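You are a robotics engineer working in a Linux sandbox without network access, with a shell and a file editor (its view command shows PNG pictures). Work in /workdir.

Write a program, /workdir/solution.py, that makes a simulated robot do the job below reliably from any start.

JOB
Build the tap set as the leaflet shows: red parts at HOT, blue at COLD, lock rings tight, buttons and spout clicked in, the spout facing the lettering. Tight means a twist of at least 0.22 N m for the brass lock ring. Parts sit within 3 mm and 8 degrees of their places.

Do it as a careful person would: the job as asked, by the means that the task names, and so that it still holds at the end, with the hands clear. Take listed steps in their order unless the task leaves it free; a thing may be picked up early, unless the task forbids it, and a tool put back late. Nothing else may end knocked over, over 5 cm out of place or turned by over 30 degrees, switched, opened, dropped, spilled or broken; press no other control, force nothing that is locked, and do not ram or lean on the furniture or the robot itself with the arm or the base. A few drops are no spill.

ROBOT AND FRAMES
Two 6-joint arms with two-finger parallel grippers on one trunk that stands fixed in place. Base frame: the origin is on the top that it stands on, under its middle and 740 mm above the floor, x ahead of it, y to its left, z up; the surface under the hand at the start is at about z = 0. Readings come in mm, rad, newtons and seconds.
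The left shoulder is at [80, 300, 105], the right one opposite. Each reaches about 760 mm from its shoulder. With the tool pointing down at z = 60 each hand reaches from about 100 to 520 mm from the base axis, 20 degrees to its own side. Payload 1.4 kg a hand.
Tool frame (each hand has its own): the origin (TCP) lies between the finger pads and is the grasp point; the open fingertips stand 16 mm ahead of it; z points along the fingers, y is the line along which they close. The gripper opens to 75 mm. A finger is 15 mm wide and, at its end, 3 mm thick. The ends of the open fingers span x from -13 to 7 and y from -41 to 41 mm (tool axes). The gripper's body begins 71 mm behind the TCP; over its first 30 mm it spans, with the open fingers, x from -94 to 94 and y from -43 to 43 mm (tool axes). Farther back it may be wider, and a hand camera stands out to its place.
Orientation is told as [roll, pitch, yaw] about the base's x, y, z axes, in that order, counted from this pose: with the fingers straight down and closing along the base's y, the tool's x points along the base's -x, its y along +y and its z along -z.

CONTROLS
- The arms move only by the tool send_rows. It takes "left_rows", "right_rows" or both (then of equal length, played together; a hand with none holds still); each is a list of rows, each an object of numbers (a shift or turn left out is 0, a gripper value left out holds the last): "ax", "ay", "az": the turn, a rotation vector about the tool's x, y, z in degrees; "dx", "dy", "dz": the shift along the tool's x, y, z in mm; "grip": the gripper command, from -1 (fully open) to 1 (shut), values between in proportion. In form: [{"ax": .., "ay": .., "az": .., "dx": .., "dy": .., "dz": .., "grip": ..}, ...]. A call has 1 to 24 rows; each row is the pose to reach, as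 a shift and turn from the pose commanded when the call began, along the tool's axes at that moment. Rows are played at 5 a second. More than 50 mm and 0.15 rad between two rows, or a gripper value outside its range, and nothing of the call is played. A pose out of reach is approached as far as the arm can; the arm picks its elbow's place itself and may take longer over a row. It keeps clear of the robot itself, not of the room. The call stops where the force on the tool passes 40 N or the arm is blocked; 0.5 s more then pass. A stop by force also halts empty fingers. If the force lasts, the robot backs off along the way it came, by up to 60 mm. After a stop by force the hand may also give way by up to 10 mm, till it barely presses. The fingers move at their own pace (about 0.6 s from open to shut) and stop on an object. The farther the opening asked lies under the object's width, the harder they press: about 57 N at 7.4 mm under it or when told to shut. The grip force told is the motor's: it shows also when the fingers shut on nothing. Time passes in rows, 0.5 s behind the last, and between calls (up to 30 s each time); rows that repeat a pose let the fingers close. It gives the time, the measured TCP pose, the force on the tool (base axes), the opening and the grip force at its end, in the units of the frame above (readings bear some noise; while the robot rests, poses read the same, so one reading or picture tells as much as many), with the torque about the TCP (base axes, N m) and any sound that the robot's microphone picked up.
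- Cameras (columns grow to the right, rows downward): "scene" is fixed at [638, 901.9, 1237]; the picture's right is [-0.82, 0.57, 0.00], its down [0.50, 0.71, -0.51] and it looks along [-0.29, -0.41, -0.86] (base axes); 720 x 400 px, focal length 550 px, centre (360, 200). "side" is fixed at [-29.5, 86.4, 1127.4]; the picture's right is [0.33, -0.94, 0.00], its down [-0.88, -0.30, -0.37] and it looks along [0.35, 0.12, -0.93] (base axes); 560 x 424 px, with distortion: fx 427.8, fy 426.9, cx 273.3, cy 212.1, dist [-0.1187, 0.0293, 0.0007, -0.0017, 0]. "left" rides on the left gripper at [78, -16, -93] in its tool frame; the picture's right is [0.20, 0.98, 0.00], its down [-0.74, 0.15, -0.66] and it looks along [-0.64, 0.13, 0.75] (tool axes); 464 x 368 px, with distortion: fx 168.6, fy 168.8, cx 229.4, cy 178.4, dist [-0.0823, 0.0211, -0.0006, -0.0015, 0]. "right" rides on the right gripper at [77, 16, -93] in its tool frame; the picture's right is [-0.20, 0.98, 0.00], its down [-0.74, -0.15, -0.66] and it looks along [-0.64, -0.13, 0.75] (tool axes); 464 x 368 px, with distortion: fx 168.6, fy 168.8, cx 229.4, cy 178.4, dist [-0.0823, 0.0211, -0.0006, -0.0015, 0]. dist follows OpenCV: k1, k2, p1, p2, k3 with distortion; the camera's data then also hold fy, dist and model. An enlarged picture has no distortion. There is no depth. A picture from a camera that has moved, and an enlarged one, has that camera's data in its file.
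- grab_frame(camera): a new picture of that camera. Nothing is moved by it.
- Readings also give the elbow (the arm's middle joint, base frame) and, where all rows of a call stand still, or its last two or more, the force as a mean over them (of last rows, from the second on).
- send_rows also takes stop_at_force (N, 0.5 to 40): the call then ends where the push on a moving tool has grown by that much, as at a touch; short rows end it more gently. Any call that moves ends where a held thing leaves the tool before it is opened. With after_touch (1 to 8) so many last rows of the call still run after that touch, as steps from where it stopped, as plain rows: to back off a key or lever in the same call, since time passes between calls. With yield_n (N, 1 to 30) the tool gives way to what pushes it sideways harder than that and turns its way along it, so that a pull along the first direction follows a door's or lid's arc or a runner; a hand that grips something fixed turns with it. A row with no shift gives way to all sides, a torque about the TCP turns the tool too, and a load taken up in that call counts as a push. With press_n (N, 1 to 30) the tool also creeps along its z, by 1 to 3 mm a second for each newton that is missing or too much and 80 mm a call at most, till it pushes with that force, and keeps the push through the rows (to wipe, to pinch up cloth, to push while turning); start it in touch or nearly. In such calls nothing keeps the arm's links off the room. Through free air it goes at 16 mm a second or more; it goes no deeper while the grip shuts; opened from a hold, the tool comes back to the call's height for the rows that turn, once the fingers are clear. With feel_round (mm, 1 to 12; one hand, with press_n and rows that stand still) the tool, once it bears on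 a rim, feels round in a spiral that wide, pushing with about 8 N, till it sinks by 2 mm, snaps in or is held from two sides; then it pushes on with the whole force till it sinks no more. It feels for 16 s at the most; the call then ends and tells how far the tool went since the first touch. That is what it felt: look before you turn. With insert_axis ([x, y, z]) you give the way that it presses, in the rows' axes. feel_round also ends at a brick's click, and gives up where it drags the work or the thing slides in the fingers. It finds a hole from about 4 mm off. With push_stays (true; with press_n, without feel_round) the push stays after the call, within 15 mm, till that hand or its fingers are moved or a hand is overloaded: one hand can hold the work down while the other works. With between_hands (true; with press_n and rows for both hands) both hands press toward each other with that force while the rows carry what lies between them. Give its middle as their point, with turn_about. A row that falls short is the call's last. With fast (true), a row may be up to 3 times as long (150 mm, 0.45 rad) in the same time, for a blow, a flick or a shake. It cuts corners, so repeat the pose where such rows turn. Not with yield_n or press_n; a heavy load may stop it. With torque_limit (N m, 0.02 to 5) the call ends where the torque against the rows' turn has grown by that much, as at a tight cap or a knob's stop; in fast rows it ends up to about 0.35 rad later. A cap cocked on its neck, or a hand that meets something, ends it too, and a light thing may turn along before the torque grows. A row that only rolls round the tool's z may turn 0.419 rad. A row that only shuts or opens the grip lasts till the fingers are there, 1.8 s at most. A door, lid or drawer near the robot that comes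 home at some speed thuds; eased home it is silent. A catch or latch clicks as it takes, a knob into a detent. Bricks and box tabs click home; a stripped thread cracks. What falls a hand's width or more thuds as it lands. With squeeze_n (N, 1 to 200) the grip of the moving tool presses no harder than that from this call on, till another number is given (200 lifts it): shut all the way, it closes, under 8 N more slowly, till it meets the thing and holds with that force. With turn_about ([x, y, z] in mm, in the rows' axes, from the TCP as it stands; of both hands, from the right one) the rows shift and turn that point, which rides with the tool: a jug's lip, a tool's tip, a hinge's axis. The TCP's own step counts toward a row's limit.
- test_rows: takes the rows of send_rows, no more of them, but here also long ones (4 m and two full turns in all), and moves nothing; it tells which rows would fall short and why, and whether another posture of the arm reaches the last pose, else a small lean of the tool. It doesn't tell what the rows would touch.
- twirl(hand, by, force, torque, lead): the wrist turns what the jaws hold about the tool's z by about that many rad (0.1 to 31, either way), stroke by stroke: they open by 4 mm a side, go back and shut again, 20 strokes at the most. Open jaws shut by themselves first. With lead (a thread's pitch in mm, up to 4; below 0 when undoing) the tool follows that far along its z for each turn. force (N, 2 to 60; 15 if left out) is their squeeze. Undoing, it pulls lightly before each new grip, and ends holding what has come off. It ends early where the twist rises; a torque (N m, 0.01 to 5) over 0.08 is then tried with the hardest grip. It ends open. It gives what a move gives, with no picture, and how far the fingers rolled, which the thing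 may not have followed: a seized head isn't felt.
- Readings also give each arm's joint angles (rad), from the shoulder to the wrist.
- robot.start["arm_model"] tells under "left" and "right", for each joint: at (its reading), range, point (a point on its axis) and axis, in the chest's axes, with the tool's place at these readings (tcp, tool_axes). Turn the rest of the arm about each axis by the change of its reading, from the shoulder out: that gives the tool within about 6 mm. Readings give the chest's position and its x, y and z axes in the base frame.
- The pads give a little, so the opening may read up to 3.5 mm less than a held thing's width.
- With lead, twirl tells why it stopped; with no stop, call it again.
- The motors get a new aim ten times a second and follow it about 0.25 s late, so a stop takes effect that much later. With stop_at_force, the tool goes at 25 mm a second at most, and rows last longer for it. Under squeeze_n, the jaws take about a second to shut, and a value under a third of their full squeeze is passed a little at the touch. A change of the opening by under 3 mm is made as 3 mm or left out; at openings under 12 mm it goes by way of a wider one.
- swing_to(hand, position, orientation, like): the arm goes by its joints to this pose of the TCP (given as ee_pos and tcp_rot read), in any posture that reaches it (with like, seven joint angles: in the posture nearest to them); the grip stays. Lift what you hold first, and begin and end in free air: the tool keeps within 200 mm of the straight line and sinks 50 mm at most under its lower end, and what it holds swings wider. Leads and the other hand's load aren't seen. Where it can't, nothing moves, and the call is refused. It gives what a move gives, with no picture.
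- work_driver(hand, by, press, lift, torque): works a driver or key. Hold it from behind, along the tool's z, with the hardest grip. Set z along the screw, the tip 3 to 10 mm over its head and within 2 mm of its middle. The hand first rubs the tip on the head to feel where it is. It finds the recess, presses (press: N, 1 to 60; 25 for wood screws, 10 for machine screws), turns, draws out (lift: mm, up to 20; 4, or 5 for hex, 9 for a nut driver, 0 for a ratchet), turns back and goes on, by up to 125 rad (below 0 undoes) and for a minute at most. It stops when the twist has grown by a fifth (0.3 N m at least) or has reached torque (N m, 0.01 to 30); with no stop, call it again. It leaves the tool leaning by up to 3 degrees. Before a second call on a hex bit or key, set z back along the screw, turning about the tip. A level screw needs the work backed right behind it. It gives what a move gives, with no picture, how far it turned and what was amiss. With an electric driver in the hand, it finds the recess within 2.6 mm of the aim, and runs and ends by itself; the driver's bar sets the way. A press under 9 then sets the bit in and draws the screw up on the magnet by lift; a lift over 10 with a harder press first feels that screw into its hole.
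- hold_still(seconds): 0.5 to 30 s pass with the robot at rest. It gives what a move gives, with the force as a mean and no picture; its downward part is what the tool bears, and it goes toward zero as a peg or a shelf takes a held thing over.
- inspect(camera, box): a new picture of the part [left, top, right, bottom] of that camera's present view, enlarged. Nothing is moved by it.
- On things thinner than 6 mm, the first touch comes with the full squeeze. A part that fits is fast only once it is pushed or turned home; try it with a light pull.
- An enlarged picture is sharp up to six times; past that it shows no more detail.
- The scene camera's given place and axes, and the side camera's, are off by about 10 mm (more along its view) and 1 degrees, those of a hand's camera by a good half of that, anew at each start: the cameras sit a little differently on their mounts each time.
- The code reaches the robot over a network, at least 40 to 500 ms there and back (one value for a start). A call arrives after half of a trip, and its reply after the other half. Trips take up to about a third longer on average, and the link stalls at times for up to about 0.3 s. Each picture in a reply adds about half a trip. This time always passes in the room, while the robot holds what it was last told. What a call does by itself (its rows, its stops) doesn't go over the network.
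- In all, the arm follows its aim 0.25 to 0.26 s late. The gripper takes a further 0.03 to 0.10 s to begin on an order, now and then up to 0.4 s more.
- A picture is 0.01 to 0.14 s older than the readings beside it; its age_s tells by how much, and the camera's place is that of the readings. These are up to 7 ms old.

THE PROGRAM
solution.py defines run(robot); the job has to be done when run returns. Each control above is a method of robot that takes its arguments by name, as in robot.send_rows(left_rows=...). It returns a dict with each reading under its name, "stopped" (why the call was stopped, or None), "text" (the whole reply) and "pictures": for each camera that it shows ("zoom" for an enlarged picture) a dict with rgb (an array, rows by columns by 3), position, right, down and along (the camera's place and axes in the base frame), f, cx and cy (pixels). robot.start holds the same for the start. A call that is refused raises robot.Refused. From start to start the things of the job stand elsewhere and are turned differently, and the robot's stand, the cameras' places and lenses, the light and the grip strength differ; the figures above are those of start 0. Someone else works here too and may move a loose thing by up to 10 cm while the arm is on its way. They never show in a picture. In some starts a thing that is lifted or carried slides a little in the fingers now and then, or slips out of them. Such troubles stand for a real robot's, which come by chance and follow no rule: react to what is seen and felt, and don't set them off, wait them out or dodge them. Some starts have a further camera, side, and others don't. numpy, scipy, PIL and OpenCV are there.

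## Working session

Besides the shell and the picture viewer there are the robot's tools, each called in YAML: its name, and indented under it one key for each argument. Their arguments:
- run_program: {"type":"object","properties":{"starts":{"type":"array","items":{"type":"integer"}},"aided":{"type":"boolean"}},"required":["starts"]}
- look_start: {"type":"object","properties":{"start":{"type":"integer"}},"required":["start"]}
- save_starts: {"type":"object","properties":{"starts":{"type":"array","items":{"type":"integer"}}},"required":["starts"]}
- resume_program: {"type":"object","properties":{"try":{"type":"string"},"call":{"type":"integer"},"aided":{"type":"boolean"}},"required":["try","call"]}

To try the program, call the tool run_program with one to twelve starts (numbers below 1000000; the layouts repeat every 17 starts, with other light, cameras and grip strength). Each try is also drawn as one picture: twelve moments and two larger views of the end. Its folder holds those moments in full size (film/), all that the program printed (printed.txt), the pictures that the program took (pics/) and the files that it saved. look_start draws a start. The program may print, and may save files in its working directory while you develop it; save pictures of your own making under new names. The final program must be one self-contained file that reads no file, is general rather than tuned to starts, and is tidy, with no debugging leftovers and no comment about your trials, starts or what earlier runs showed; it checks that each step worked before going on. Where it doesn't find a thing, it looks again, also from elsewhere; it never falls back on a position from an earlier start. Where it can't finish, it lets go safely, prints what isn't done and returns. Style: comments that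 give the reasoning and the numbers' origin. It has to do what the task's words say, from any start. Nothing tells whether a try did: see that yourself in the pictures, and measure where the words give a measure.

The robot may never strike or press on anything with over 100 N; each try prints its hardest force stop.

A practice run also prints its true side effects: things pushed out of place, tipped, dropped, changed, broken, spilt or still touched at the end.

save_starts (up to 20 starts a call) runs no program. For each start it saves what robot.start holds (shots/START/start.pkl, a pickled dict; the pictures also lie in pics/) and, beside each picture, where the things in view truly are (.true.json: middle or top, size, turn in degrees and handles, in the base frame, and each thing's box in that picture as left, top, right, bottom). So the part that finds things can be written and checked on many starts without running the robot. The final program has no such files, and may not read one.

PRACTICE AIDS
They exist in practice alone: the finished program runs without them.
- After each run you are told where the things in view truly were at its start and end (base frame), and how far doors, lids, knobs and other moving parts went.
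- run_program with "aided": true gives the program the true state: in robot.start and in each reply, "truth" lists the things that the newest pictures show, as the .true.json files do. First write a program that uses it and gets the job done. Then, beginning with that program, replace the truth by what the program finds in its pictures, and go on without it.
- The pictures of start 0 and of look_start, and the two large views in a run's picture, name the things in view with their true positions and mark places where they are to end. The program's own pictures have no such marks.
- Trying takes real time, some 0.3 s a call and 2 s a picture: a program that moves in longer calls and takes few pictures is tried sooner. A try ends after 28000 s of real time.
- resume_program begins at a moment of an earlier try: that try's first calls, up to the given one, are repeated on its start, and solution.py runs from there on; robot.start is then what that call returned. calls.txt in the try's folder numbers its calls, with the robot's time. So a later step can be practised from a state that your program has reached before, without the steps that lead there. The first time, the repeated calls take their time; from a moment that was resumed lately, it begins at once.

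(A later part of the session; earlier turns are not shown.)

```bash
cd /workdir; ls runs/048_start15 | head -30; wc -l runs/048_start15/log.txt runs/048_start15/moves.txt; wc -l src/*.py; cat runs/048_start15/printed.txt | cut -c1-200 | head -60
```

```text
001.pkl
001_deck.jpg
002.pkl
002_deck.jpg
003.pkl
003_deck.jpg
004.pkl
004_deck.jpg
005.pkl
005_deck.jpg
006.pkl
006_deck.jpg
007.pkl
007_deck.jpg
008.pkl
008_deck.jpg
009.pkl
009_deck.jpg
010.pkl
010_deck.jpg
011.pkl
011_deck.jpg
012.pkl
012_deck.jpg
013.pkl
013_deck.jpg
014.pkl
014_deck.jpg
015.pkl
015_deck.jpg
   914 runs/048_start15/log.txt
   587 runs/048_start15/moves.txt
  1501 total
   494 src/a_core.py
    99 src/b_shapes.py
   167 src/b_things.py
   184 src/c_fit.py
    51 src/d_colour.py
   132 src/e_room.py
    75 src/f_calib.py
   120 src/f_search.py
   284 src/g_bench.py
   271 src/h_find.py
   202 src/i_work.py
   331 src/j_fit.py
  2410 total
lock ring: no grip on the lock ring lets it be fitted
lock ring: no grip on the lock ring lets it be fitted
lock ring: no grip on the lock ring lets it be fitted
lock ring: no grip on the lock ring lets it be fitted
lock ring: no grip on the lock ring lets it be fitted
blue button: the fingers met something on their way
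blue button: no grip on the blue button lets it be fitted
blue button: the fingers met something on their way
blue button: the left arm cannot get there
blue button: the fingers met something on their way
blue button: the fingers met something on their way
blue button: the right arm stopped: stopped in row 5 (right hand): the force on the tool passed its limit at 40 N (the readings are from after the stop); the commanded pose is now the measured one
blue button: the fingers met something on their way
Not done: the blue button is not fitted, nor is any part that comes after it.
```

```bash
cd /workdir; cat src/i_work.py
```

```text
# ----------------------------------------------------------------------------------------------
# Taking parts and setting them down
# ----------------------------------------------------------------------------------------------

FULL_GRIP = 200


class Picker(Finder):

    def pinpoint(self, arm, thing, span=14):
        """A thing's pose as this arm's camera sees it from close by. Moves are aimed at this pose, so the
        calibration's remaining errors drop out."""
        view, others = zoom_on(arm, thing.shape, thing.pose, span), self.near(thing.middle, thing)
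        about = shift(*thing.middle)
        upright = abs(thing.pose[2, 2]) > 0.99
        yaws = {0: [0], 90: np.arange(-40, 45, 10)}.get(thing.kind.period if upright else 360, [-8, -4, 0, 4, 8])
        guesses = about @ turn('z', yaws) @ inv(about) @ thing.pose
        # Far out and close to the foot, the calibration misses heights by 6 mm. A standing part is held upright
        # in the fit: seen from above, its top and its foot would else be taken for one another.
        slack = [3, 3, 1.5, 0.3, 0.3, 5] if upright and thing.kind is not SPOUT else [3, 3, 3, 3, 3, 5]
        fit = finest(best_fit(thing.shape, shift(z=z) @ guesses, grid((span, 1), (span, 1), (0, 1)), view, slack, others=others) for z in (0, -6, 6))
        if thing.kind is SPOUT and fit.quality < 0.65:      # it may lean at any angle
            second = refit_spout(self.cover(view, thing), Heights(self.standing(thing)), thing.pose, others)
            fit = finest([fit, Fit(SPOUT.shape, second.pose, [view], [3] * 6, others=others)])
        elif thing.kind is not SPOUT and thing.fallen:      # from afar, one way up may pass for another
            second = finest(find_resting(thing.kind, rest, view, unit(thing.middle - view.eye), thing.level, others) for rest in thing.kind.rests)
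            fit = second if second.quality > fit.quality + 0.02 else fit
        self.note('seen', thing, view, fit)
        if fit.quality < GOOD_FIT:
            raise Trouble('the %s is not where it was' % thing.kind.name)
        return fit.pose

    def look_in_hand(self, arm):
        """Measure how the part sits in the fingers: it may have slid along the pads or turned between them. The
        pads leave it little freedom in the other ways, except that the spout's round tube can roll."""
        thing = arm.load
        if not holds(arm):
            raise Trouble('the %s is not in the fingers' % thing.kind.name)
        view = zoom_on(arm, thing.shape, arm.pose @ arm.held, 8)
        spread = [4, 1, 4, 6, 8, 6] if thing.kind is SPOUT else [3, 0.7, 3, 1.2, 4, 0.7 if thing.kind in VALVES else 3]
        fit = likeliest_fit(thing.shape, view.hand @ arm.held, view.hand @ shift(z=TIP / 2), np.array(spread), view, self.near(view.hand[:3, 3]))
        self.note('held', thing, view, fit)
        arm.held = inv(view.hand) @ fit.pose

    def go_over(self, arm, thing, tool, opening):
        """Bring the open fingers to the doorstep of this pose at a thing, if the robot allows the pose. It counts
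        as failed till the work there is done."""
        self.busy = arm, thing
        self.failed_grips.append((arm, tool))
        self.log('grip', arm.name, thing.kind.name, thing.middle, 'lean', angle(tool[:3, 2], -UP), 'opening', opening)
        arm.set_grip(opening)
        allowed = arm.may_work_at([backed(arm, tool, HOVER), tool])
        self.log('allowed', allowed, arm.spare(arm.motors(tool), opening))
        if allowed:
            self.travel(arm, backed(arm, tool, HOVER))
        return allowed

    def go_in(self, arm, goal):
        """From its doorstep, go to a pose among things."""
        arm.settle(backed(arm, goal, HOVER - 10), 1.5, 2)
        arm.reach(goal)
        self.log('in', gap(goal, arm.pose))
        if norm(gap(arm.pose, goal)[:3]) > 4:
            raise Trouble('the fingers met something on their way')

    def sight(self, arm, thing, tool):
        """Look at a thing from the doorstep of this pose of the tool, which is given in the thing's frame. Returns
        its pose as seen, or None if it lies so differently that the plan needs thinking over."""
        before, seen = thing.pose, self.pinpoint(arm, thing)
        thing.pose = shift(z=thing.level) @ thing.kind.grounded(seen)      # a picture tells heights worst
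        change = gap(before @ tool, thing.pose @ tool)
        if norm(change[:3]) > 9 or norm(change[3:]) > 7:
            self.failed_grips.pop()
            return None
        return seen if arm.allows([backed(arm, seen @ tool, HOVER - 10), seen @ tool]) else None

    def close_on(self, arm, thing, seen, number):
        """From close by, go to a grip on a thing at the pose where it was seen, and shut the fingers."""
        before, after, _, width, _ = (values[number] for values in thing.kind.grips)
        self.go_in(arm, seen @ before)
        arm.held = step(gap(arm.pose, seen @ before) * [1, 0, 1, 0, 1, 0]) @ inv(after)      # the pads centre the part and set it square
        arm.set_grip(0, squeeze_n=FULL_GRIP)
        if not width - 4 < arm.opening < width + 2.5:      # the pads give by up to 3.5 mm
            raise Trouble('the fingers shut to %.0f mm on the %s' % (arm.opening, thing.kind.name))
        arm.load = thing
        self.failed_grips.pop()

    def take(self, arm, thing, number):
        """Take a part and lift it. False if the grip needs thinking over."""
        grip, opening = thing.kind.grips.before[number], thing.kind.grips.openings[number]
        seen = self.sight(arm, thing, grip) if self.go_over(arm, thing, thing.pose @ grip, opening) else None
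        if seen is None:
            return False
        self.close_on(arm, thing, seen, number)
        self.lift(arm)
        self.look_in_hand(arm)
        return True

    def lift(self, arm):
        """Raise the part in the fingers. One that reaches under the deck is first slid out; one on a seat or in
        the block, which no short slide frees, rises straight till it is free."""
        heights, points = self.heights(arm), carry(arm.pose @ arm.held, cloud(arm.load.shape, arm.load.shape.radius / 15))
        buried = -heights.clearance(np.eye(4), points, 2)
        if buried > 12:
            slides = shift(*grid((24, 3), (24, 3), (0, 1)).T) @ shift(z=2)
            free = (heights.clearance(slides, points, 6) > -8) & (heights.clearance(slides @ arm.pose, hand_cloud(round(arm.opening)), 2) > -3)
            free &= arm.room(slides @ arm.pose) > 2
            if free.any():
                arm.glide(line(arm.pose, min(slides[free], key=norm) @ arm.pose, 4.0))
            elif buried > LIFT - 8:
                arm.glide(line(arm.pose, shift(z=buried + 8 - LIFT) @ arm.pose, 7.0))
        arm.glide(line(arm.pose, raised(arm, arm.pose), 7.0))

    def let_go(self, arm, back, opening=0.0):
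        """Open the fingers with no strain left in the arm, and draw them back."""
        arm.glide([arm.pose])
        if arm.load:
            arm.load.pose, arm.load = arm.pose @ arm.held, None
        arm.set_grip(max(opening_for(arm.opening), opening))
        arm.glide(line(arm.pose, backed(arm, arm.pose, back), 9.0))

    def set_down(self, arm, pose):
        """Set the part in the fingers on the table. The table is felt for, since its height is known to 4 mm only."""
        thing = arm.load
        self.travel(arm, shift(z=LIFT) @ pose @ inv(arm.held))
        self.look_in_hand(arm)
        arm.reach(shift(z=8) @ pose @ inv(arm.held), 2.0)
        self.lower(arm, pose, -8.0, 3.0)
        self.let_go(arm, HOVER)
        thing.pose = thing.kind.grounded(thing.pose)

    def lower(self, arm, frame, bottom, stride=6.0):
        """Lower the part in the fingers over the frame, a stride at a time, which presses with some 4 N at
        most. Returns its height over the frame when it has reached the bottom or stopped sinking."""
        height = height_over(frame, arm)
        while height > bottom + 0.7:
            before = height
            arm.glide(shift(z=np.linspace(height, max(height - stride, bottom), 3)[1:]) @ frame @ inv(arm.held), push=[0, 1.5])
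            height = height_over(frame, arm)
            if before - height < 0.8:
                break
        return height

    def put_aside(self, arm):
        """Set the part in the fingers down at a free place, or else back where it was taken."""
        thing, back = arm.load, arm.load.pose
        if self.heights(arm).clearance(arm.pose @ arm.held, cloud(thing.shape, thing.shape.radius / 15), 2) < 15:
            self.lift(arm)
        self.look_in_hand(arm)
        poses = self.free_places(thing, self.heights(arm))
        cost, _, pose = self.resting_place(arm, thing, inv(arm.held)[None], np.zeros(1), poses, self.prospects(thing, poses, (), ()))
        self.set_down(arm, pose if np.isfinite(cost) else back)

    def push_out(self, thing, arm, opening, tool, way, slide):
        """Slide a part as best_push has planned it."""
        behind = inv(thing.pose) @ tool
        seen = self.sight(arm, thing, behind) if self.go_over(arm, thing, tool, opening) else None
        if seen is not None:
            tool = shift(*(seen @ behind)[:3, 3] - tool[:3, 3]) @ tool
            self.go_in(arm, tool)
            arm.glide([*line(tool, shift(*way) @ tool, 3.0), shift(*way - 2 * unit(way)) @ tool])
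            self.log('pushed', gap(shift(*way) @ tool, arm.pose))
            thing.pose = shift(*slide) @ thing.pose
            arm.glide(line(arm.pose, backed(arm, arm.pose, HOVER), 9.0))

    def fetch(self, kind, y):
        """Get a part of this kind into the main hand with a grip that can fit it. A part that lies too far,
        on its side or hemmed in is first moved, by either hand, to where it lies better."""
        for _ in range(12):
            thing = self.loose(kind, self.deck @ shift(y=y))
            cost, number = self.direct_grip(thing, y)
            toppled = kind is not SPOUT and thing.pose[2, 2] < 0.95
            cost += 150 * toppled      # a hand that leans far fits a part less surely
            # An easy grip costs some 30. A move has its own risks, so it has to save a good deal.
            detour, arm, other_number, pose = (self.way_up if toppled else self.better_place)(thing, y) if cost > 100 else (np.inf,) * 4
            least = min(cost, detour + 50)
            push = self.best_push(thing) if least > (1000 if toppled else 170) else (np.inf,)
            self.log('costs', cost, detour, push[0])
            if push[0] < least:
                self.log('push', push[2], push[5], angle(push[3][:3, 2], -UP))
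                self.push_out(thing, *push[1:])
            elif detour + 50 < cost:
                self.log('move to', pose[:3, 3], angle(pose[:3, 2], UP))
                if self.take(arm, thing, other_number):
                    self.set_down(arm, pose)
                    if toppled and pose[2, 2] < 0.999:      # it falls or rolls to some rest
                        self.search_anew(thing)
                    self.park(self.other(self.main))
            elif number is None:
                self.busy = self.main, thing
                raise Trouble('neither hand can take the %s where it lies' % kind.name)
            elif self.take(self.main, thing, number):
                return thing
        raise Trouble('no grip on the %s lets it be fitted' % kind.name)


def holds(arm):
    return arm.opening > arm.load.kind.grips.widths.min() - 4


def height_over(frame, arm):
    return (arm.pose @ arm.held)[2, 3] - frame[2, 3]
```

```bash
cd /workdir; cat src/a_core.py
```

```text
import collections
import contextlib
import functools
import itertools

import cv2
import numpy as np
from scipy.optimize import least_squares
from scipy.spatial.transform import Rotation

# ----------------------------------------------------------------------------------------------
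# Poses: 4 x 4 matrices, in mm. Most helpers also take stacks of them.
# ----------------------------------------------------------------------------------------------

DOWN = np.diag([-1.0, 1.0, -1.0, 1.0])      # the tool at roll = pitch = yaw = 0


def shift(x=0.0, y=0.0, z=0.0):
    x, y, z = np.broadcast_arrays(x, y, z)
    T = np.tile(np.eye(4), x.shape + (1, 1))
    T[..., 0, 3], T[..., 1, 3], T[..., 2, 3] = x, y, z
    return T


def turn(axis, degrees):
    a = np.radians(degrees)
    i, j = {'x': (1, 2), 'y': (2, 0), 'z': (0, 1)}[axis]
    T = np.tile(np.eye(4), np.shape(a) + (1, 1))
    T[..., i, i] = T[..., j, j] = np.cos(a)
    T[..., j, i], T[..., i, j] = np.sin(a), -np.sin(a)
    return T


def step(v):
    """The pose for a shift v[:3] in mm and a rotation vector v[3:] in degrees."""
    v = np.asarray(v, float)
    T = shift(v[..., 0], v[..., 1], v[..., 2])
    T[..., :3, :3] = Rotation.from_rotvec(v[..., 3:].reshape(-1, 3), degrees=True).as_matrix().reshape(v.shape[:-1] + (3, 3))
    return T


def gap(A, B):
    """The step that leads from A to B, along A's axes."""
    D = inv(A) @ B
    return np.concatenate([D[..., :3, 3], Rotation.from_matrix(D[..., :3, :3]).as_rotvec(degrees=True)], axis=-1)


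def lever(B):
    """The matrix that turns a small step of a pose A into the step of the pose A @ B."""
    return np.array([gap(B, step(v) @ B) for v in 0.01 * np.eye(6)]).T / 0.01


def carry(T, points):
    return np.asarray(points, float) @ np.swapaxes(T[..., :3, :3], -1, -2) + (
        T[..., None, :3, 3] if T.ndim > 2 else T[:3, 3])


def lowest(T, points):
    """The height of the lowest of these points in each pose."""
    return np.min(T[..., 2, :3] @ points.T, axis=-1) + T[..., 2, 3]


def unit(v):
    return v / (norm(v, axis=-1, keepdims=True) + 1e-12)


def heading(v):
    return np.degrees(np.arctan2(v[..., 1], v[..., 0]))


def wrap(degrees, period=360.0):
    return (degrees + period / 2) % period - period / 2


def angle(a, b):
    return np.degrees(np.arccos(np.clip(np.sum(unit(a) * unit(b), axis=-1), -1, 1)))


def off_line(points, a, b):
    """How far points are from the line between a and b."""
    shares = np.sum((points - a) * (b - a), axis=-1, keepdims=True) / np.sum((b - a) ** 2, axis=-1, keepdims=True)
    return norm(points - a - np.clip(shares, 0, 1) * (b - a), axis=-1)


def line(A, B, stride=25.0, twist=6.0):
    """Poses on the straight way from A (left out) to B, at most stride mm or twist degrees apart."""
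    d = gap(A, B)
    n = int(max(1, np.ceil(norm(d[:3]) / stride), np.ceil(norm(d[3:]) / twist)))
    return np.array([A @ step(d * k / n) for k in range(1, n + 1)])


def tool_at(point, facing, lean=0.0):
    """The tool with its fingers leaning from straight down toward the heading 'facing'."""
    point = np.asarray(point, float)
    return shift(*np.moveaxis(point, -1, 0)) @ turn('z', facing) @ turn('y', -np.asarray(lean)) @ DOWN


inv = np.linalg.inv
norm = np.linalg.norm
UP = np.array([0.0, 0.0, 1.0])


class Trouble(Exception):
    """A step did not work; the text says what was seen or felt."""


class Stopped(Trouble):
    """The robot ended a move early."""


MISHAPS = Trouble, ValueError, IndexError      # the latter come up where a picture or a plan offers nothing to choose from


# ----------------------------------------------------------------------------------------------
# Pictures
# ----------------------------------------------------------------------------------------------

def camera_pose(picture):
    T = shift(*picture['position'])
    T[:3, :3] = Rotation.from_matrix(np.c_[picture['right'], picture['down'], picture['along']]).as_matrix()
    return T


class View:
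    """A picture. That of a hand's camera keeps the arm's reading, so its place follows the calibration."""

    def __init__(self, picture, arm=None):
        self.rgb = picture['rgb']
        self.size = np.array(self.rgb.shape[1::-1])
        self.focal = np.array([picture['f'], picture.get('fy', picture['f'])])
        self.centre = np.array([picture['cx'], picture['cy']])
        self.dist = np.array(picture.get('dist', np.zeros(5)), float)
        self.arm, self.pose = arm, camera_pose(picture)
        if arm:
            self.read = self.pose @ inv(arm.told_mount)
            self.opening = arm.opening
            self.update()

    def update(self):
        self.hand = self.arm.true_pose(self.read)
        self.pose = self.hand @ self.arm.mount

    @property
    def eye(self):
        return self.pose[:3, 3]

    def project(self, points):
        """Pixels of points in the base frame; far outside the picture for those out of view."""
        X = (points - self.eye) @ self.pose[:3, :3]
        xy = X[..., :2] / np.maximum(X[..., 2:], 1e-3)
        r2 = np.sum(xy * xy, axis=-1, keepdims=True)
        xy = np.where(r2 < 6.0, xy, 50.0)       # the lens formula folds back beyond the field of view
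        if self.dist.any():
            k1, k2, p1, p2, k3 = self.dist
            r2, x, y = np.minimum(r2, 6.0), xy[..., :1], xy[..., 1:]
            xy = xy * (1 + r2 * (k1 + r2 * (k2 + r2 * k3))) + np.concatenate(
                [2 * p1 * x * y + p2 * (r2 + 2 * x * x), p1 * (r2 + 2 * y * y) + 2 * p2 * x * y], axis=-1)
        return xy * self.focal + self.centre

    def inside(self, pixels, border=3):
        return np.all((pixels >= border) & (pixels <= self.size - 1 - border), axis=-1)

    def rays(self, pixels):
        pixels = np.asarray(pixels, float)
        xy = ((pixels - self.centre) / self.focal).reshape(-1, 1, 2)
        if self.dist.any():
            xy = cv2.undistortPointsIter(xy, np.eye(3), self.dist, None, None, (cv2.TERM_CRITERIA_COUNT, 20, 0))
        d = np.c_[xy.reshape(-1, 2), np.ones(len(xy))] @ self.pose[:3, :3].T
        return unit(d).reshape(pixels.shape[:-1] + (3,))

    def on_ray(self, rays, z):
        return self.eye + rays * ((z - self.eye[2]) / np.minimum(rays[..., 2], -1e-3))[..., None]

    def at_height(self, pixels, z):
        return self.on_ray(self.rays(pixels), z)

    def own(self):
        """The hand's own parts in this view, as (shape, pose)."""
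        return hand_parts(self.hand, self.opening)

    def scale(self, point):
        """Pixels a millimetre at this point."""
        return self.focal[0] / max((point - self.eye) @ self.pose[:3, 2], 10.0)


# ----------------------------------------------------------------------------------------------
# The arms
# ----------------------------------------------------------------------------------------------

# Measured on the arms: how far each joint trails its aim (degrees, at a reach of 200 mm), and its stiffness (N m a degree).
FRICTION = np.array([0.2, 0.33, 0.25, 0.28, 0.25, 0.25])
STIFFNESS = np.radians([80, 80, 80, 10, 10, 10])
# Fitted, within 5 mm, to where test_rows says that the left hand would meet the robot's body: balls (x, y, z, radius)
# for the gripper and for a finger, which stay 40 mm from the upper arm's axis and from a rod along the foot's plate.
GRIPPER_BALLS = np.array([(91, -23, -129, 19), (73, -17, -111, 25), (-76, 0, -96, 55), (-7, 36, -83, 19), (-13, -13, -82, 36)])
FINGER_BALLS = np.array([(1, 1, 3, 15), (0, 10, -38, 19), (-1, 19, -66, 18), (-52, -5, -61, 41)])
PLATE_ROD = np.array([(0, -67, 37), (0, 67, 37)])


def as_row(values):
    return dict(zip(('dx', 'dy', 'dz', 'ax', 'ay', 'az'), map(float, values)))


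class Link:
    """The robot, with the newest of all its readings and all sounds that it has heard."""

    def __init__(self, robot):
        self.robot, self.readings, self.sounds = robot, dict(robot.start), ''

    def call(self, control, **arguments):
        try:
            reply = getattr(self.robot, control)(**arguments)
        except self.robot.Refused as refusal:
            raise Trouble('%s is refused: %s' % (control, refusal))
        self.readings.update(reply)
        self.sounds += ' %s' % reply['heard'] if reply.get('heard') else ''
        return reply

    @property
    def clicked(self):
        """Whether a catch has snapped in and has not popped out since."""
        return self.sounds.rfind('snap') > self.sounds.rfind('pop')


class Arm:
    """Kinematics, calibration and moves of one arm. Poses are true ones unless they are called 'read'.

    Joint angles, in degrees, are: heading, shoulder, elbow, wrist pitch, wrist swing, wrist roll.
    """

    def __init__(self, link, name):
        self.link, self.name = link, name
        start = link.robot.start
        model = start['arm_model'][name]
        used = [i for i, (low, high) in enumerate(model['range']) if high > low]
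        points = np.array(model['point'])[used] + start['chest position']
        axes = unit(np.array(model['axis'])[used])
        tool = shift(*(np.array(model['tcp']) + start['chest position']))
        tool[:3, :3] = Rotation.from_matrix(np.array(model['tool_axes']).T).as_matrix()
        # The last two axes meet in the wrist's centre, so the joints can be solved in closed form.
        wrist = points[4] + axes[4] * ((points[5] - points[4]) @ axes[4])
        self.base = np.r_[points[0][:2], points[1][2]]
        self.shoulder = norm(points[1] - self.base)
        self.links = [norm(points[2] - points[1]), norm(points[3] - points[2]), norm(wrist - points[3])]
        self.wrist = carry(inv(tool), wrist)
        at = self.joints(tool)
        sense = np.sign(np.sum(self.chain(at)[2] * axes, axis=1))
        room = np.degrees(np.array(model['range'])[used] - np.array(model['at'])[used, None])
        self.limits = np.sort(at[:, None] + sense[:, None] * room, axis=1)
        self.side = np.sign(self.base[1])
        self.first, self.command, self.sag = self.read, self.read, np.zeros(6)
        self.load = self.held = None      # the thing in the fingers, and its pose in the tool's frame
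        self.neighbour = self.skeleton(self.read) * [1, -1, 1]      # the other arm's, as it waits
        self.told_mount = inv(self.read) @ camera_pose(start['pictures'][name])
        self.set_errors(np.zeros(21))

    # -- kinematics

    def chain(self, q):
        """The tool's pose, and a point on each joint's axis and that axis."""
        q = np.moveaxis(np.asarray(q, float), -1, 0)
        frames = [shift(*self.base) @ turn('z', q[0])]
        frames.append(frames[-1] @ shift(x=self.shoulder) @ turn('y', q[1]))
        frames.append(frames[-1] @ shift(z=self.links[0]) @ turn('y', q[2]))
        frames.append(frames[-1] @ shift(z=self.links[1]) @ turn('y', q[3]))
        frames.append(frames[-1] @ shift(z=self.links[2]) @ turn('x', q[4]))
        frames.append(frames[-1] @ turn('z', q[5]))
        points = np.stack([f[..., :3, 3] for f in frames], axis=-2)
        axes = np.stack([f[..., :3, k] for f, k in zip(frames, (2, 1, 1, 1, 0, 2))], axis=-2)
        return frames[-1] @ shift(*-self.wrist), points, axes

    def joints(self, T):
        """The joint angles for a pose, elbow up; beyond the arm's length, those of the arm stretched toward it."""
        centre = T[..., :3, :3] @ self.wrist + T[..., :3, 3] - self.base
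        first = heading(centre)
        R = turn('z', -first) @ T
        pitch = np.arctan2(R[..., 0, 2], R[..., 2, 2]) % (2 * np.pi)
        swing = -np.arcsin(np.clip(R[..., 1, 2], -1, 1))
        roll = np.arctan2(R[..., 1, 0], R[..., 1, 1])
        upper, fore, hand = self.links
        out = norm(centre[..., :2], axis=-1) - self.shoulder - hand * np.sin(pitch)
        high = centre[..., 2] - hand * np.cos(pitch)
        elbow = np.arccos(np.clip((out ** 2 + high ** 2 - upper ** 2 - fore ** 2) / (2 * upper * fore), -1, 1))
        shoulder = np.arctan2(out, high) - np.arctan2(fore * np.sin(elbow), upper + fore * np.cos(elbow))
        rest = np.degrees([shoulder, elbow, pitch - shoulder - elbow, swing, roll])
        return np.stack([first, *rest], axis=-1)

    def skeleton(self, T):
        """The foot's lower end, the shoulder, the elbow, the wrist's two joints and the TCP."""
        points = self.chain(self.joints(T))[1]
        points[..., 0, 2], points[..., 5, :] = 0, T[..., :3, 3]
        return points

    def room(self, T, opening=40.0):
        """Degrees that the motor nearest to its end has left in this true pose. An elbow bent by under 24
        degrees counts as at its end, since the arm then swings instead of coming to rest. Also counted, in
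        like measure, is the room before the robot refuses to come nearer to itself."""
        q = self.motors(T)
        ends = np.minimum(q - self.limits[:, 0], self.limits[:, 1] - q).min(axis=-1)
        return np.min([ends, 0.7 * (q[..., 2] - 24), 0.6 * (self.spare(q, opening) + 2), 0.25 * (self.apart(T) - 85)], axis=0)

    def spare(self, q, opening):
        """How much nearer the robot would let the hand come to either foot and upper arm."""
        tool, joints, _ = self.chain(q)
        finger = FINGER_BALLS + [0, opening / 2, 0, 0]
        balls = np.vstack([GRIPPER_BALLS * [1, self.side, 1, 1], finger, finger * [1, -1, 1, 1]])
        rods = [(joints[..., 1:2, :], joints[..., 2:3, :]), self.neighbour[1:3], PLATE_ROD + self.base * [1, 1, 0], PLATE_ROD + self.neighbour[0]]
        points = carry(tool, balls[:, :3])
        return np.min([off_line(points, *rod) - balls[:, 3] for rod in rods], axis=(0, -1)) - 40

    def apart(self, T):
        """How far the hand stays from the axes of the other arm's forearm and hand. As test_rows tells, the robot
        wants 90 to 130 mm."""
        points = carry(T, [(-60, 0, -90), (78, 0, -93), (0, 0, -40), self.wrist])
        return np.min([off_line(points, a, b) + [0, 0, 20, -25] for a, b in zip(self.neighbour[2:-1], self.neighbour[3:])], axis=(0, -1))

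    def friction(self, q):
        """The shoulder's friction grows with the weight's lever; that of the other joints hardly changes."""
        reach = norm(self.chain(q)[0][:2, 3] - self.base[:2])
        return FRICTION * [1, max(reach / 200, 1), 1, 1, 1, 1]

    # -- calibration

    def set_errors(self, errors):
        """Six of the camera's mount, the six motors' zeros, the give of four joints, five of the arm's foot."""
        self.errors = errors
        self.mount = self.told_mount @ step(errors[:6])
        self.foot = shift(*self.base[:2]) @ step(np.r_[errors[16:], 0]) @ shift(*-self.base[:2])

    def joint_errors(self, q):
        # A joint gives in proportion to the weight's lever about it. The masses (kg) of upper arm,
        # forearm, wrist and gripper are rough: their scale goes into the fitted give (degrees a N m).
        tool, points, axes = self.chain(q)
        masses = ((1.2, (points[..., 1, :] + points[..., 2, :]) / 2, 2), (1.0, (points[..., 2, :] + points[..., 3, :]) / 2, 3),
                  (0.4, points[..., 4, :], 4), (0.9, points[..., 5, :] + 70 * tool[..., :3, 2], 6))
        torque = np.zeros(np.shape(q))
        for kg, centre, carried_by in masses:
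            lever = np.cross(centre[..., None, :] - points, -UP)
            torque += kg * 9.81e-3 * np.sum(lever * axes, axis=-1) * (np.arange(6) < carried_by)
        return self.errors[6:12] + np.r_[0, self.errors[12:16], 0] * torque

    def true_pose(self, read):
        q = self.joints(read)
        return self.foot @ self.chain(q + self.joint_errors(q))[0]

    def motors(self, true):
        """The angles that the motors read in this true pose."""
        q = self.joints(inv(self.foot) @ true)
        return q - self.joint_errors(q - self.joint_errors(q))

    # -- readings

    @property
    def read(self):
        readings = self.link.readings
        T = shift(*readings[self.name + '_ee_pos'])
        T[:3, :3] = Rotation.from_euler('xyz', readings[self.name + '_tcp_rot']).as_matrix()
        return T @ DOWN

    @property
    def pose(self):
        return self.true_pose(self.read)

    @property
    def opening(self):
        return self.link.readings[self.name + '_opening']

    def lens(self, pose=None):
        """A view for working out pixels only: that of the camera with the hand in this pose."""
        view = View(self.link.robot.start['pictures'][self.name])
        view.pose = (self.pose if pose is None else pose) @ self.mount
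        return view

    def look(self):
        return View(self.link.call('grab_frame', camera=self.name)['pictures'][self.name], self)

    def zoom(self, box):
        reply = self.link.call('inspect', camera=self.name, box=[int(round(v)) for v in np.clip(box, 0, np.tile(self.lens().size, 2))])
        return View(reply['pictures']['zoom'], self)

    # -- moves

    def play(self, goals, rest=0, **options):
        """Command these read poses, in as many rows as they need, and rest some rows at the last."""
        reads = [self.command]
        for T in goals:
            reads.extend(line(reads[-1], T, 45.0, 8.2))      # a row may be 50 mm and 8.6 degrees long
        reads += reads[-1:] * rest
        part, later = reads[1:25], reads[25:]
        reply = self.link.call('send_rows', **{self.name + '_rows': [as_row(gap(self.command, T)) for T in part]}, **options)
        self.command = part[-1]
        if reply['stopped']:
            self.anchor()
            raise Stopped('the %s arm stopped: %s' % (self.name, reply['stopped']))
        if any('out of reach' in key for key in reply):      # by a little, or only on the way, this does no harm
            self.anchor()
            if norm(gap(self.read, part[-1])[:3]) > (60 if later else 12):
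                raise Stopped('the %s arm cannot get there' % self.name)
        if later:
            self.play(later, **options)

    def allows(self, poses):
        """Whether the robot would let the hand go through these true poses: it knows its own body best."""
        reads = self.chain(self.motors(np.asarray(poses)))[0][::-((len(poses) - 1) // 24 + 1)][::-1]
        with contextlib.suppress(Trouble):
            return 'fall short' not in self.link.call('test_rows', **{self.name + '_rows': [as_row(gap(self.command, T)) for T in reads]})['text']
        return False

    def may_work_at(self, poses):
        """Whether the hand, as wide open as it is, may come from above and go through these true poses. The robot
        does not tell of the last 3 mm that it leaves out, so it is asked about poses that much nearer to a foot."""
        inward = min(((foot - poses[0][:3, 3]) * [1, 1, 0] for foot in (self.base, self.neighbour[0])), key=norm)
        poses = shift(*3 * unit(inward)) @ np.asarray(poses)
        first = self.joints(poses[0])
        above = self.chain(np.r_[first[0], -10, 95, 75, first[4:]])[0]
        way = [*self.joint_way(self.pose, above, 150)[::-3][::-1], *self.joint_way(above, poses[0], 60)[::-2][::-1], *poses[1:]]
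        return self.allows(way[-24:])

    def aim(self, angles, **options):
        limited = np.clip(angles, *(self.limits + [0.5, -0.5]).T)
        self.play(self.chain(limited)[0], **options)

    def follow(self, poses, rest=2):
        """Go through true poses, then let the soft joints come to rest for some rows."""
        self.aim(self.motors(np.asarray(poses)) + self.sag, rest=rest)

    def settle(self, goal, within=0.8, tries=3):
        """Come to rest close to a true pose, in free air. A sway that dies away leaves each joint in
        the middle of its friction; what is left then is the arm's sag, which later aims allow for."""
        q = self.motors(goal)
        sways = np.multiply.outer([1, -0.85, 0.7, -0.55, 0.4, -0.25, 0, 0], 2.2 * self.friction(q))
        for _ in range(tries):
            self.aim(q + self.sag + sways)
            self.sag = np.clip(self.sag + 0.6 * (q - self.joints(self.read)), -1.5, 1.5)
            if norm(gap(self.pose, goal)[:3]) < within:
                break

    def glide(self, poses, push=0.0, point=None, **options):
        """Follow true poses closely: each joint is aimed ahead by its friction. With a push (N, straight
        down through the point) each is also aimed as far beyond as that force will bend it back."""
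        q = self.motors(np.asarray(poses))
        ahead = self.friction(q[-1]) * np.tanh(np.diff(q, axis=0, prepend=[self.joints(self.read)]) / 0.15)
        tool, points, axes = self.chain(q[-1])
        at = tool[:3, 3] if point is None else carry(inv(self.foot), point)
        bend = np.sum(np.cross(at - points, -UP) * axes, axis=-1) / 1000 / STIFFNESS
        aims = q + self.sag + ahead + np.multiply.outer(np.broadcast_to(push, len(q)), bend)
        return self.aim([*aims, aims[-1]], **options)

    def reach(self, goal, within=0.9):
        """Go straight to a true pose near things, where there is no room to sway."""
        self.glide(line(self.pose, goal, 8.0, 4.0))
        for _ in range(4):
            if not within < norm(gap(self.pose, goal)[:3]) < 10:      # farther off, something is in the way
                break
            self.sag = np.clip(self.sag + 0.3 * (self.motors(goal) - self.joints(self.read)), -1.5, 1.5)
            self.glide([goal])

    def anchor(self):
        """Make the commanded pose known again after a stop, by commanding the pose that is read."""
        readings, read = self.link.readings, self.read
        with contextlib.suppress(Trouble):
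            self.link.call('swing_to', hand=self.name, position=readings[self.name + '_ee_pos'],
                           orientation=readings[self.name + '_tcp_rot'], like=readings[self.name + '_joint angles'])
        self.command = read

    def joint_way(self, A, B, stride=35.0):
        """Poses from A to B with all joints turning evenly, which stays within their ranges."""
        a, b = self.joints(A), self.joints(B)
        coarse = self.chain(np.linspace(a, b, 6))[0]
        length = sum(max(norm(d[:3]) / stride, norm(d[3:]) / 7.0) for d in map(gap, coarse[:-1], coarse[1:]))
        return self.chain(np.linspace(a, b, int(length) + 2)[1:])[0]

    def set_grip(self, opening, **options):
        row = {'grip': float(np.clip(1 - 2 * opening / 75.0, -1, 1))}
        return self.link.call('send_rows', **{self.name + '_rows': [row, row]}, **options)

    def around(self, facing, reach, z, lean, roll=0.0):
        """A pose given from this arm's base; headings count toward the arm's own side."""
        a = np.radians(facing * self.side)
        point = np.stack([self.base[0] + reach * np.cos(a), self.base[1] + reach * np.sin(a), z + 0 * a], axis=-1)
        return tool_at(point, facing * self.side, lean) @ turn('z', roll)

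    def bones(self, poses):
        """Points on the axes of the forearm and of the upper arm's far half, with the hand in these poses."""
        shares = np.array([0.5, 0.75, 1, 1.2, 1.4, 1.6, 1.8, 2])
        return np.maximum(1 - np.abs(shares[:, None] - np.arange(3)), 0) @ self.chain(self.joints(poses))[1][..., 1:4, :]

    def limbs(self, pose):
        """The upper arm and the forearm with the hand in this pose, as (shape, pose)."""
        _, points, axes = self.chain(self.joints(pose))
        ways = unit(points[2:4] - points[1:3])
        frames = shift(*points[1:3].T)
        frames[:, :3, :3] = np.stack([np.cross(axes[1:3], ways), axes[1:3], ways], axis=-1)
        return [(LIMB, frame) for frame in frames]
```

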